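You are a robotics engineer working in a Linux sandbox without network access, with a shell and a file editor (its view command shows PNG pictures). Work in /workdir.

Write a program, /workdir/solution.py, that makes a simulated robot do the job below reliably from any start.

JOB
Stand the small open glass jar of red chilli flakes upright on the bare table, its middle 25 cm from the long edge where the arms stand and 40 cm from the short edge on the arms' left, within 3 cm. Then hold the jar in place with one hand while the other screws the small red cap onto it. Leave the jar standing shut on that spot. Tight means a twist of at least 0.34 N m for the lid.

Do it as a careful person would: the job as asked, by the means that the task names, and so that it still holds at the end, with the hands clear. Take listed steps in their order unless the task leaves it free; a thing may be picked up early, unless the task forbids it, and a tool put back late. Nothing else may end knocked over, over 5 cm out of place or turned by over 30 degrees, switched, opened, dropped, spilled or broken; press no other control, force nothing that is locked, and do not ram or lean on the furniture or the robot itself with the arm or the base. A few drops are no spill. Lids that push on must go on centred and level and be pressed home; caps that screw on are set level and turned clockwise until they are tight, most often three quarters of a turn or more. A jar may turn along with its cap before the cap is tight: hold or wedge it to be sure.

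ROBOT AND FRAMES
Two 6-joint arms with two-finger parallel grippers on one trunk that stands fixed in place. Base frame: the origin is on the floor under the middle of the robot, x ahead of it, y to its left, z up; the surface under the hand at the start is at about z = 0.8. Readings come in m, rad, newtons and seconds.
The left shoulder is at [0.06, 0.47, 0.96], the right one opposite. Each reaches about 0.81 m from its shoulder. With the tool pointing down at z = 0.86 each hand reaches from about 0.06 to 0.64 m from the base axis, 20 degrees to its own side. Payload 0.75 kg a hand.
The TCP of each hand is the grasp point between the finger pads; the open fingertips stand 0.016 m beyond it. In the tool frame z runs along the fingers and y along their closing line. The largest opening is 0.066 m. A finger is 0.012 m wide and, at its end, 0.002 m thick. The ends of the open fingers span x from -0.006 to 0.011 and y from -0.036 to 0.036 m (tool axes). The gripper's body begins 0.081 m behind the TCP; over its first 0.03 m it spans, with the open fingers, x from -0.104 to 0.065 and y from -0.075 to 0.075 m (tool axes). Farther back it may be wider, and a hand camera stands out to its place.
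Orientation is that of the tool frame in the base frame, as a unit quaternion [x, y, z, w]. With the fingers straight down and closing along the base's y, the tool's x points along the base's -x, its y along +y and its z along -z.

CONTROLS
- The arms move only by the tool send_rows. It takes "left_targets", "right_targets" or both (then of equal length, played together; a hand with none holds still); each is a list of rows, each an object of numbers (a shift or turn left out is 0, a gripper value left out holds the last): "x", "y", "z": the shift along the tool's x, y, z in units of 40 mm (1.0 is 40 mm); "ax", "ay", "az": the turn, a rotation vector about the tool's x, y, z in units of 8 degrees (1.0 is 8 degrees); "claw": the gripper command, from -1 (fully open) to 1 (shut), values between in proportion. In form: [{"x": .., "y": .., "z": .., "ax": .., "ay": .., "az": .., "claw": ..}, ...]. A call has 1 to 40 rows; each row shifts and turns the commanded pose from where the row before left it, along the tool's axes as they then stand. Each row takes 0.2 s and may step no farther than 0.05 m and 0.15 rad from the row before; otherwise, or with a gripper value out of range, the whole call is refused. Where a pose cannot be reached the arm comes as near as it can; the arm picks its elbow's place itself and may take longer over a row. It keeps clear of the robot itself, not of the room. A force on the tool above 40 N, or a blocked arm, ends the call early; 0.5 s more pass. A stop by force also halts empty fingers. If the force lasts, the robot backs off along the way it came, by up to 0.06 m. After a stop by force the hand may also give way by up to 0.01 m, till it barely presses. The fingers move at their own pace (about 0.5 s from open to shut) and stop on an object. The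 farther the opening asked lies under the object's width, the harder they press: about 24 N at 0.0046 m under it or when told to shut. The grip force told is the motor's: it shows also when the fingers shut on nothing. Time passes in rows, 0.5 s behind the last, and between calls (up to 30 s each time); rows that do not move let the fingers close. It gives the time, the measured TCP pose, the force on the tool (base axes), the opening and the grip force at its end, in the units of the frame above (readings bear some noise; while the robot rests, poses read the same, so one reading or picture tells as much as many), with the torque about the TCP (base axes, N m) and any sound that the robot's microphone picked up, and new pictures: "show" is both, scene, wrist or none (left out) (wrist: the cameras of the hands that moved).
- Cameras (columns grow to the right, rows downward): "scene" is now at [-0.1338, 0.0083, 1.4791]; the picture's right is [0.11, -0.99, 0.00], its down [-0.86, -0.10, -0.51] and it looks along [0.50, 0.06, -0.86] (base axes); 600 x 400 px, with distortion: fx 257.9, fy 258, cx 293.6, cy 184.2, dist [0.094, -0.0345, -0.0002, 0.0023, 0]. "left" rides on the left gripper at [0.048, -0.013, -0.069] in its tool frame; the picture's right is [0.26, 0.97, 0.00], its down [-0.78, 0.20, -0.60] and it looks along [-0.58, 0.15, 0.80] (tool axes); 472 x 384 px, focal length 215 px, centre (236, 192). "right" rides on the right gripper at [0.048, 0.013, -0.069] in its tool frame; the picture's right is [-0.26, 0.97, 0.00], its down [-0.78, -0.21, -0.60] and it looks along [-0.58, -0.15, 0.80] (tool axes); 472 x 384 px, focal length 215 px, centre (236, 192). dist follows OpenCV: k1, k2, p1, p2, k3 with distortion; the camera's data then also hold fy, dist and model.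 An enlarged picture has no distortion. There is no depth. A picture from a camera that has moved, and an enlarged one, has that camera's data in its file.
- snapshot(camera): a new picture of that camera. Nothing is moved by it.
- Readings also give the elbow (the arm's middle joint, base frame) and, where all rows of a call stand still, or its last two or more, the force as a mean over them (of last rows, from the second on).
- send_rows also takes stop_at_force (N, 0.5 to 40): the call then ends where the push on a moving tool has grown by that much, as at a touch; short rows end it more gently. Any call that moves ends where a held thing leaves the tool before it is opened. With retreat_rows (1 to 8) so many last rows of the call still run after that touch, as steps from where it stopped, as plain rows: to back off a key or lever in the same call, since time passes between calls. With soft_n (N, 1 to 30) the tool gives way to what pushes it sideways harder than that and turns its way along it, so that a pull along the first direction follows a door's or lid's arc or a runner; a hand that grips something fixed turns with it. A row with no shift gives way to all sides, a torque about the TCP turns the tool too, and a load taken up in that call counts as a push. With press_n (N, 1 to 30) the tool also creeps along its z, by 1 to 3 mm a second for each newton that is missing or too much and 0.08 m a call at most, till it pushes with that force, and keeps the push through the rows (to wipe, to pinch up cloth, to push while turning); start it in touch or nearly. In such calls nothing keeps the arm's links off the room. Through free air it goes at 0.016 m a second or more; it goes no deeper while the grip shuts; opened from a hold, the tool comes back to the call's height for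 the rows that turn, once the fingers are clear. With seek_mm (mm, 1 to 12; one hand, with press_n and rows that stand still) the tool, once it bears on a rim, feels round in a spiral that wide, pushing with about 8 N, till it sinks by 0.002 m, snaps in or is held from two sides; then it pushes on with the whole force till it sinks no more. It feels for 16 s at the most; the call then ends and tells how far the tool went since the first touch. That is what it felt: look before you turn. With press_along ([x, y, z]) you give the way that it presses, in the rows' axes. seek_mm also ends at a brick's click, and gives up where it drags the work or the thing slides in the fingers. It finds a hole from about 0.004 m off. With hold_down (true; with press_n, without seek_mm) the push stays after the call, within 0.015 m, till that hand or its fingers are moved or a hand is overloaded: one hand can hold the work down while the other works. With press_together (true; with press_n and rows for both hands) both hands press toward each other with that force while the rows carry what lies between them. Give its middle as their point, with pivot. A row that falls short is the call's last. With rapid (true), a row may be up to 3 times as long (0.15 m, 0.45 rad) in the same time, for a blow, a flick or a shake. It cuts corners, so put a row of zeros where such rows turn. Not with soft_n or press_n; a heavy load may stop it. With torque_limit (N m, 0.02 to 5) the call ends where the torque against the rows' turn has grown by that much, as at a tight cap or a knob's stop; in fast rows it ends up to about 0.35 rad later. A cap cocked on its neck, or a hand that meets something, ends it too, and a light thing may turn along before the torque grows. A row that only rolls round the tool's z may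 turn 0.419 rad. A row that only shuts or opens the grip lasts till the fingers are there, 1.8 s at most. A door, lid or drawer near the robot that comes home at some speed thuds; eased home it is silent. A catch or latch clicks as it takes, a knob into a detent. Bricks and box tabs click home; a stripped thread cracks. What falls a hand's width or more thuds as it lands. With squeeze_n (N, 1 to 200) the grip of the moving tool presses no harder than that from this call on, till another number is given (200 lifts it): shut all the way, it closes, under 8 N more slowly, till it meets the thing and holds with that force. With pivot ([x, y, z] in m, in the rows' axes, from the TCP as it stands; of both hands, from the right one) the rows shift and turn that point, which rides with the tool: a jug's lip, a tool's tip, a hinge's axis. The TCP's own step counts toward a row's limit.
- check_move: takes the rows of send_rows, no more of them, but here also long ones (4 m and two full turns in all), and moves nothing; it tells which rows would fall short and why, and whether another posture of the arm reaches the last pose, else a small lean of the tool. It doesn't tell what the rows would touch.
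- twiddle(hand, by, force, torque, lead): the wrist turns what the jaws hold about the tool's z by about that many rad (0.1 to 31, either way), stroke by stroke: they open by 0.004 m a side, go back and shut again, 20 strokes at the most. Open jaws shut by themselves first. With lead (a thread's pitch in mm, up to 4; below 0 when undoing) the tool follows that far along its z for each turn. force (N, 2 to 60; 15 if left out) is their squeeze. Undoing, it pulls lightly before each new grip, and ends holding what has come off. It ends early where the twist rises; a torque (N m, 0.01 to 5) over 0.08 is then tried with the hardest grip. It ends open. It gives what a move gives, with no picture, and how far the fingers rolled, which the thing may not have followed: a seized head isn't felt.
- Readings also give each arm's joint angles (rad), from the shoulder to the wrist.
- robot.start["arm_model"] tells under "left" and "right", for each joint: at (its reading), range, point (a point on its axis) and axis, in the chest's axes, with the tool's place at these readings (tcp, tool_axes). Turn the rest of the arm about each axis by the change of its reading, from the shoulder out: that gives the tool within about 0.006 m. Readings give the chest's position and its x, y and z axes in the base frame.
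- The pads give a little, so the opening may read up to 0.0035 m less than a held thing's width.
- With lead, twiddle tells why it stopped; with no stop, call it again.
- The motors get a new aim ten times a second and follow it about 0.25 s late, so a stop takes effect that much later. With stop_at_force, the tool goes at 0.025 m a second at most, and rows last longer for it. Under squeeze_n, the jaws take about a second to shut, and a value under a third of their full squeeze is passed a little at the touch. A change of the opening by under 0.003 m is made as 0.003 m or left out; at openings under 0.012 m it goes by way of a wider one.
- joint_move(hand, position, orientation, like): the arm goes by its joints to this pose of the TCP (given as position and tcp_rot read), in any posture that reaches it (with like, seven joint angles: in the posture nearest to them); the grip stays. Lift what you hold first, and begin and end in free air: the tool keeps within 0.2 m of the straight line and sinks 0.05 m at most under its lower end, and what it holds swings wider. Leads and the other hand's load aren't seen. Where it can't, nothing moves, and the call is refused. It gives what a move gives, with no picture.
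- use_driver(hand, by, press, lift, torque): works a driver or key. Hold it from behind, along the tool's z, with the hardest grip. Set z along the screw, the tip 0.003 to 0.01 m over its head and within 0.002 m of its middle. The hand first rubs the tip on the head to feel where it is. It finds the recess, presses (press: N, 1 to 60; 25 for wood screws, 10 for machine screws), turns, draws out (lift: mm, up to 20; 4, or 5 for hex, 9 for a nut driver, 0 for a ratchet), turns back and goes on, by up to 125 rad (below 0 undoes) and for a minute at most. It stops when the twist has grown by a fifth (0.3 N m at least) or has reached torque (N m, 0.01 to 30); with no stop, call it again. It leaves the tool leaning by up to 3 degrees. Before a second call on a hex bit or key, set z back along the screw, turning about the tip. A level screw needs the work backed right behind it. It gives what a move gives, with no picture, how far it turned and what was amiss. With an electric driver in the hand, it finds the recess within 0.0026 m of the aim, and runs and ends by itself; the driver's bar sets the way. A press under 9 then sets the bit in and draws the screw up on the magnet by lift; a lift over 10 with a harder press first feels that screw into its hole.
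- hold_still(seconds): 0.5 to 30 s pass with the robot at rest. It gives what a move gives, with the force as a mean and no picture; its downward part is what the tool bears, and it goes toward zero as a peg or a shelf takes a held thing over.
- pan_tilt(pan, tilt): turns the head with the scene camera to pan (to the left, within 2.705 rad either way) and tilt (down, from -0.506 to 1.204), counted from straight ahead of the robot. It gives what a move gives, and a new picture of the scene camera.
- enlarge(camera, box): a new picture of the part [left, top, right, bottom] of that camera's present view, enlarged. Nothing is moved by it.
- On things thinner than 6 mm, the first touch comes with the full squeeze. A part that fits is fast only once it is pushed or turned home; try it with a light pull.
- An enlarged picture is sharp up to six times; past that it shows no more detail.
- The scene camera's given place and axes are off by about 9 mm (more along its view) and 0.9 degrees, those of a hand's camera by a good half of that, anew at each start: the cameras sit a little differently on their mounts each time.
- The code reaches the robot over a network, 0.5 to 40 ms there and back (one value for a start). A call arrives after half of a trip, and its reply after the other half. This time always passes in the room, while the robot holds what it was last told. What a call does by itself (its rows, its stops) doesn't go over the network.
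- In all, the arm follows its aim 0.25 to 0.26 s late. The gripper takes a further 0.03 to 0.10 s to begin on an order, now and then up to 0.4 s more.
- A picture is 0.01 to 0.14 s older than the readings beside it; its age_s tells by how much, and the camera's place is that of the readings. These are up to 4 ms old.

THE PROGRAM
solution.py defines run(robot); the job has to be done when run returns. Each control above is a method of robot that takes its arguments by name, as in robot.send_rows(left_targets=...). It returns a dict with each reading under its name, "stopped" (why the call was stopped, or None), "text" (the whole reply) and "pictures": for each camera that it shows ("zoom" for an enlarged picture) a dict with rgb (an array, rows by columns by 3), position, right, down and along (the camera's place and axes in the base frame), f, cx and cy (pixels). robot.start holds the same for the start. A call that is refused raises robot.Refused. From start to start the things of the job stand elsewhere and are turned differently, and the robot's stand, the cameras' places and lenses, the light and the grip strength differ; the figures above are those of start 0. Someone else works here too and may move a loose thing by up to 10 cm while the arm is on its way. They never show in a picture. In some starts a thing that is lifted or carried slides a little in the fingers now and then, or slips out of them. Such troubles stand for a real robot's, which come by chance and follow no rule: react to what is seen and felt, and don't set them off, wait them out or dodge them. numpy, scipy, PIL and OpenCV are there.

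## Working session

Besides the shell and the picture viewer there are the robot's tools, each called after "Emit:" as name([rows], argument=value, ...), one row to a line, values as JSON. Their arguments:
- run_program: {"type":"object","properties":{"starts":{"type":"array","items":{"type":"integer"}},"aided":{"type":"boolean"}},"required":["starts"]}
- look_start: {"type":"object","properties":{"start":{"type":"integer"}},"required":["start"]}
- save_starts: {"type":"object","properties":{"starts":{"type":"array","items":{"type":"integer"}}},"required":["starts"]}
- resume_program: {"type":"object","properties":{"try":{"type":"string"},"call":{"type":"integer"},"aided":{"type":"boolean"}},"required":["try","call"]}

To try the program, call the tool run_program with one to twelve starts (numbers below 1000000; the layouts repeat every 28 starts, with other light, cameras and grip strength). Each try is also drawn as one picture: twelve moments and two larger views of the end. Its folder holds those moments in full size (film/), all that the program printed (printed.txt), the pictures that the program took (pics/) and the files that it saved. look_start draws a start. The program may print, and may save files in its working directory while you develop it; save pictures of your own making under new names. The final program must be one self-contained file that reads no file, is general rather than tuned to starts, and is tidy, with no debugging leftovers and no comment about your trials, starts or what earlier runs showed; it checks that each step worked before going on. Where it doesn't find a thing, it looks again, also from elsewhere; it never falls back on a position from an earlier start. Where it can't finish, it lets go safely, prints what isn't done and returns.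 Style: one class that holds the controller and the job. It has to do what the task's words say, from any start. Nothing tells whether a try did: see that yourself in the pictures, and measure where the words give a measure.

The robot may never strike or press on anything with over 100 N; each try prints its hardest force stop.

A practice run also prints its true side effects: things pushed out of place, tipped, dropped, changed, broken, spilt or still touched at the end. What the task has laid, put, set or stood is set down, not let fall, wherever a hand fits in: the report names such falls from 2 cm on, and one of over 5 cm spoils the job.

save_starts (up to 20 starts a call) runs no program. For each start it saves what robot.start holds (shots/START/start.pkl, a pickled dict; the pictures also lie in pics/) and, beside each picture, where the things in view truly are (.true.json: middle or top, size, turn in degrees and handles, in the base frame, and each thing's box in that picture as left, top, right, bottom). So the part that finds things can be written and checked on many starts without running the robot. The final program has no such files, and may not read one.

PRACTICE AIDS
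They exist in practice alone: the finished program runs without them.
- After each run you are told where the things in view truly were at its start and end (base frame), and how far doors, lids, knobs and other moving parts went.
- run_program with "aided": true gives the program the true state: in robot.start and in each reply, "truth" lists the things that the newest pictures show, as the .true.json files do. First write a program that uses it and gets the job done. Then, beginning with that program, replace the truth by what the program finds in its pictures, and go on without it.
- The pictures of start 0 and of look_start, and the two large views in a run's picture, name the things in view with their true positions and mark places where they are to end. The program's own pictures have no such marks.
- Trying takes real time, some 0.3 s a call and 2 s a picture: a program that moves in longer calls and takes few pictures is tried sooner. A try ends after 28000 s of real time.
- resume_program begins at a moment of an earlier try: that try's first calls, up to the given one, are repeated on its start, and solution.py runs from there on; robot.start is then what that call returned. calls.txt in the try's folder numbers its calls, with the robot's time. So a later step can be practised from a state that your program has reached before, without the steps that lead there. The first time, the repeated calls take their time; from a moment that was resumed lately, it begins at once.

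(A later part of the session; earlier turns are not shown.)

View /workdir/dev/final046.png

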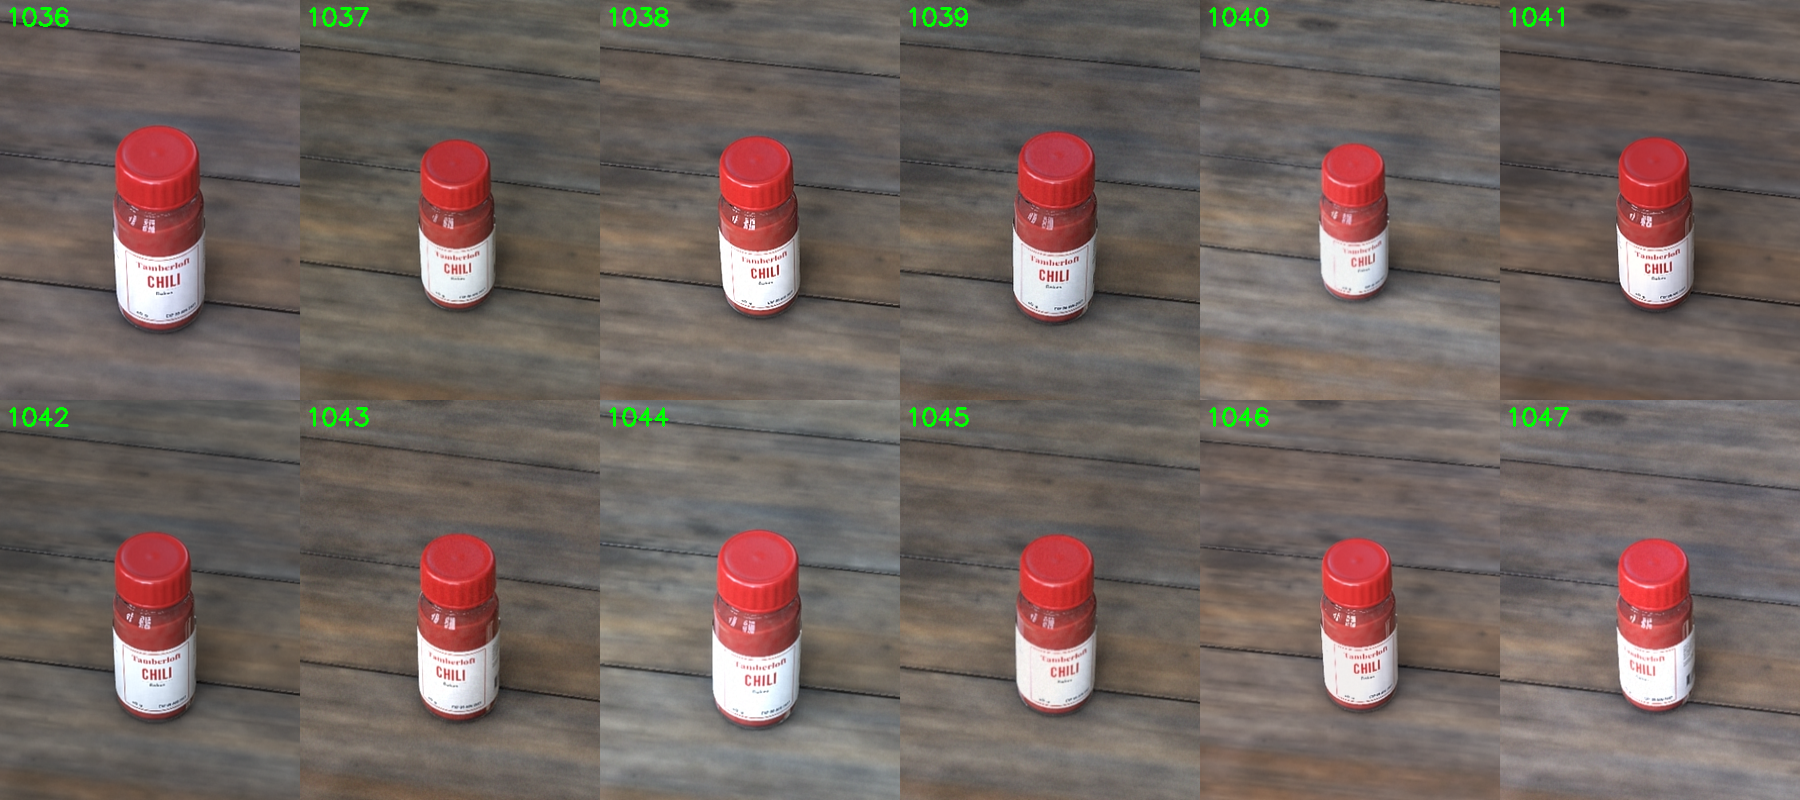

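Emit:
run_program(starts=[1048,1049,1050,1051])

```text
start 1048: the program ran to its end; ended at 235 s after 203 calls; force stops 0; side effects: none; picture: runs/047_start1048/film.png
truly, at the start (base frame, m): spice jar middle [0.39, -0.312, 0.858], turned -90.0 degrees; lid middle [0.35, 0.02, 0.809], turned -90.0 degrees; cereal bowl middle [0.39, -0.312, 0.834], turned -90.0 degrees; onion piece middle [0.63, -0.336, 0.82], turned -145.0 degrees; onion piece middle [0.64, -0.331, 0.82], turned 49.0 degrees; onion piece middle [0.646, -0.358, 0.822], turned -90.0 degrees; onion piece middle [0.648, -0.354, 0.822], turned -90.0 degrees; onion piece middle [0.653, -0.35, 0.822], turned -90.0 degrees; onion piece middle [0.658, -0.347, 0.822], turned -90.0 degrees; onion piece middle [0.66, -0.327, 0.82], turned -90.0 degrees; onion piece middle [0.658, -0.309, 0.82], turned 47.0 degrees; onion piece middle [0.663, -0.431, 0.822], turned -90.0 degrees; onion piece middle [0.681, -0.305, 0.82], turned -149.0 degrees; onion piece middle [0.69, -0.411, 0.832], turned -91.0 degrees; onion piece middle [0.709, -0.376, 0.836], turned -92.0 degrees; onion piece middle [0.71, -0.394, 0.836], turned -92.0 degrees
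truly, at the end (base frame, m): spice jar middle [0.439, 0.083, 0.85], turned -58.0 degrees; plank table top [0.77, -0.44, 0.8], turned -90.0 degrees; cereal bowl middle [0.39, -0.312, 0.834], turned -90.0 degrees; kitchen scale tare button middle [0.524, 0.29, 0.819], slid to -0.0 (shut 0.0, open 0.002); kitchen scale middle [0.61, 0.345, 0.809], turned -90.0 degrees
truly, parts that move: kitchen scale tare button slides from 0 (shut) to 2 (open) mm: -0 at the start, -0 to -0 on the way, -0 at the end
The jar stands shut on its spot.

start 1049: the program ran to its end; ended at 282 s after 238 calls; force stops 0; side effects: none; picture: runs/047_start1049/film.png
truly, at the start (base frame, m): spice jar middle [0.39, -0.239, 0.858], turned -90.0 degrees; plank table top [0.77, -0.44, 0.8], turned -90.0 degrees; lid middle [0.35, 0.02, 0.809], turned -90.0 degrees; cereal bowl middle [0.39, -0.239, 0.834], turned -90.0 degrees; onion piece middle [0.64, -0.332, 0.82], turned 49.0 degrees; onion piece middle [0.646, -0.358, 0.822], turned -90.0 degrees; onion piece middle [0.658, -0.309, 0.82], turned 47.0 degrees; onion piece middle [0.659, -0.327, 0.82], turned -90.0 degrees; onion piece middle [0.681, -0.306, 0.82], turned -149.0 degrees; onion piece middle [0.663, -0.431, 0.822], turned -90.0 degrees; onion piece middle [0.69, -0.411, 0.832], turned -91.0 degrees; onion piece middle [0.709, -0.376, 0.836], turned -92.0 degrees; onion piece middle [0.706, -0.299, 0.821], turned -90.0 degrees; onion piece middle [0.715, -0.317, 0.83], turned -86.0 degrees; onion piece middle [0.71, -0.394, 0.836], turned -92.0 degrees
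truly, at the end (base frame, m): spice jar middle [0.456, 0.09, 0.85], turned -79.0 degrees; plank table top [0.77, -0.44, 0.8], turned -90.0 degrees; cereal bowl middle [0.39, -0.239, 0.834], turned -90.0 degrees; kitchen scale tare button middle [0.524, 0.29, 0.819], slid to -0.0 (shut 0.0, open 0.002)
truly, parts that move: kitchen scale tare button slides from 0 (shut) to 2 (open) mm: -0 at the start, -0 to -0 on the way, -0 at the end
Setback: the jar has slid in the fingers.
The jar stands shut on its spot.

start 1050: the program ran to its end; ended at 246 s after 202 calls; force stops 0; side effects: none; picture: runs/047_start1050/film.png
truly, at the start (base frame, m): spice jar middle [0.39, -0.29, 0.858], turned -90.0 degrees; plank table top [0.77, -0.39, 0.8], turned -90.0 degrees; lid middle [0.35, 0.07, 0.809], turned -90.0 degrees; cereal bowl middle [0.39, -0.29, 0.834], turned -90.0 degrees; onion piece middle [0.64, -0.282, 0.82], turned 49.0 degrees; onion piece middle [0.646, -0.308, 0.822], turned -90.0 degrees; onion piece middle [0.658, -0.259, 0.82], turned 47.0 degrees; onion piece middle [0.659, -0.277, 0.82], turned -90.0 degrees; onion piece middle [0.663, -0.381, 0.822], turned -90.0 degrees; onion piece middle [0.681, -0.256, 0.82], turned -149.0 degrees
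truly, at the end (base frame, m): spice jar middle [0.463, 0.134, 0.85], turned -64.0 degrees; plank table top [0.77, -0.39, 0.8], turned -90.0 degrees; cereal bowl middle [0.39, -0.29, 0.834], turned -90.0 degrees; kitchen scale tare button middle [0.524, 0.34, 0.819], slid to -0.0 (shut 0.0, open 0.002); lid middle [0.463, 0.134, 0.895], turned 2.0 degrees; kitchen scale middle [0.61, 0.395, 0.809], turned -90.0 degrees
truly, parts that move: kitchen scale tare button slides from 0 (shut) to 2 (open) mm: -0 at the start, -0 to -0 on the way, -0 at the end
The jar stands shut on its spot.

start 1051: the program ran to its end; ended at 234 s after 190 calls; force stops 0; side effects: none; picture: runs/047_start1051/film.png
truly, at the start (base frame, m): spice jar middle [0.39, -0.061, 0.858], turned -90.0 degrees; plank table top [0.77, -0.39, 0.8], turned -90.0 degrees; lid middle [0.35, 0.07, 0.809], turned -90.0 degrees; cereal bowl middle [0.39, -0.061, 0.834], turned -90.0 degrees; kitchen scale middle [0.61, 0.395, 0.809], turned -90.0 degrees
truly, at the end (base frame, m): spice jar middle [0.46, 0.137, 0.85], turned -85.0 degrees; plank table top [0.77, -0.39, 0.8], turned -90.0 degrees; kitchen scale tare button middle [0.524, 0.34, 0.819], slid to -0.0 (shut 0.0, open 0.002); lid middle [0.46, 0.137, 0.895], turned -57.0 degrees; kitchen scale middle [0.61, 0.395, 0.809], turned -90.0 degrees
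truly, parts that move: kitchen scale tare button slides from 0 (shut) to 2 (open) mm: -0 at the start, -0 to -0 on the way, -0 at the end
The jar stands shut on its spot.
```

```bash
cd /workdir; cmp solution.py runs/047_start1051/solution.py && echo same; python - <<'E'
import glob,cv2,numpy as np
tiles=[]
for s in range(1048,1052):
    f=sorted(glob.glob(f'runs/047_start{s}/pics/*zoom*.png'))[-1]
    im=cv2.imread(f); h,w=im.shape[:2]
    im=cv2.resize(im[:, w//2-150:w//2+150],(300,400))
    cv2.putText(im,str(s),(5,25),0,0.8,(0,255,0),2)
    tiles.append(im)
cv2.imwrite('dev/final047.png',np.hstack(tiles))
for k,(a,b,c,d) in {1048:(.439,.083,.46,.08),1049:(.456,.09,.46,.08),1050:(.463,.134,.46,.13),1051:(.46,.137,.46,.13)}.items(): print(k,round(1e3*np.hypot(a-c,b-d),1))
E
```

```text
same
1048 21.2
1049 10.8
1050 5.0
1051 7.0
```

View /workdir/dev/final047.png

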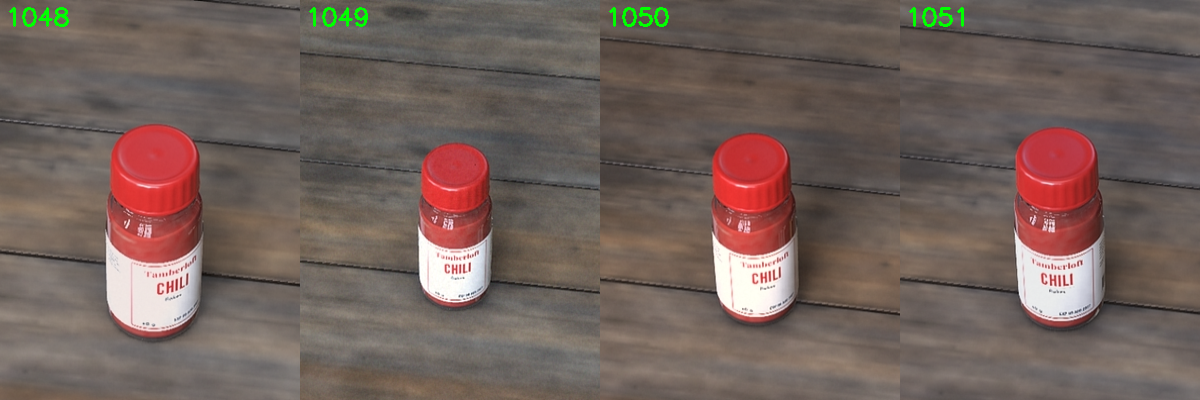

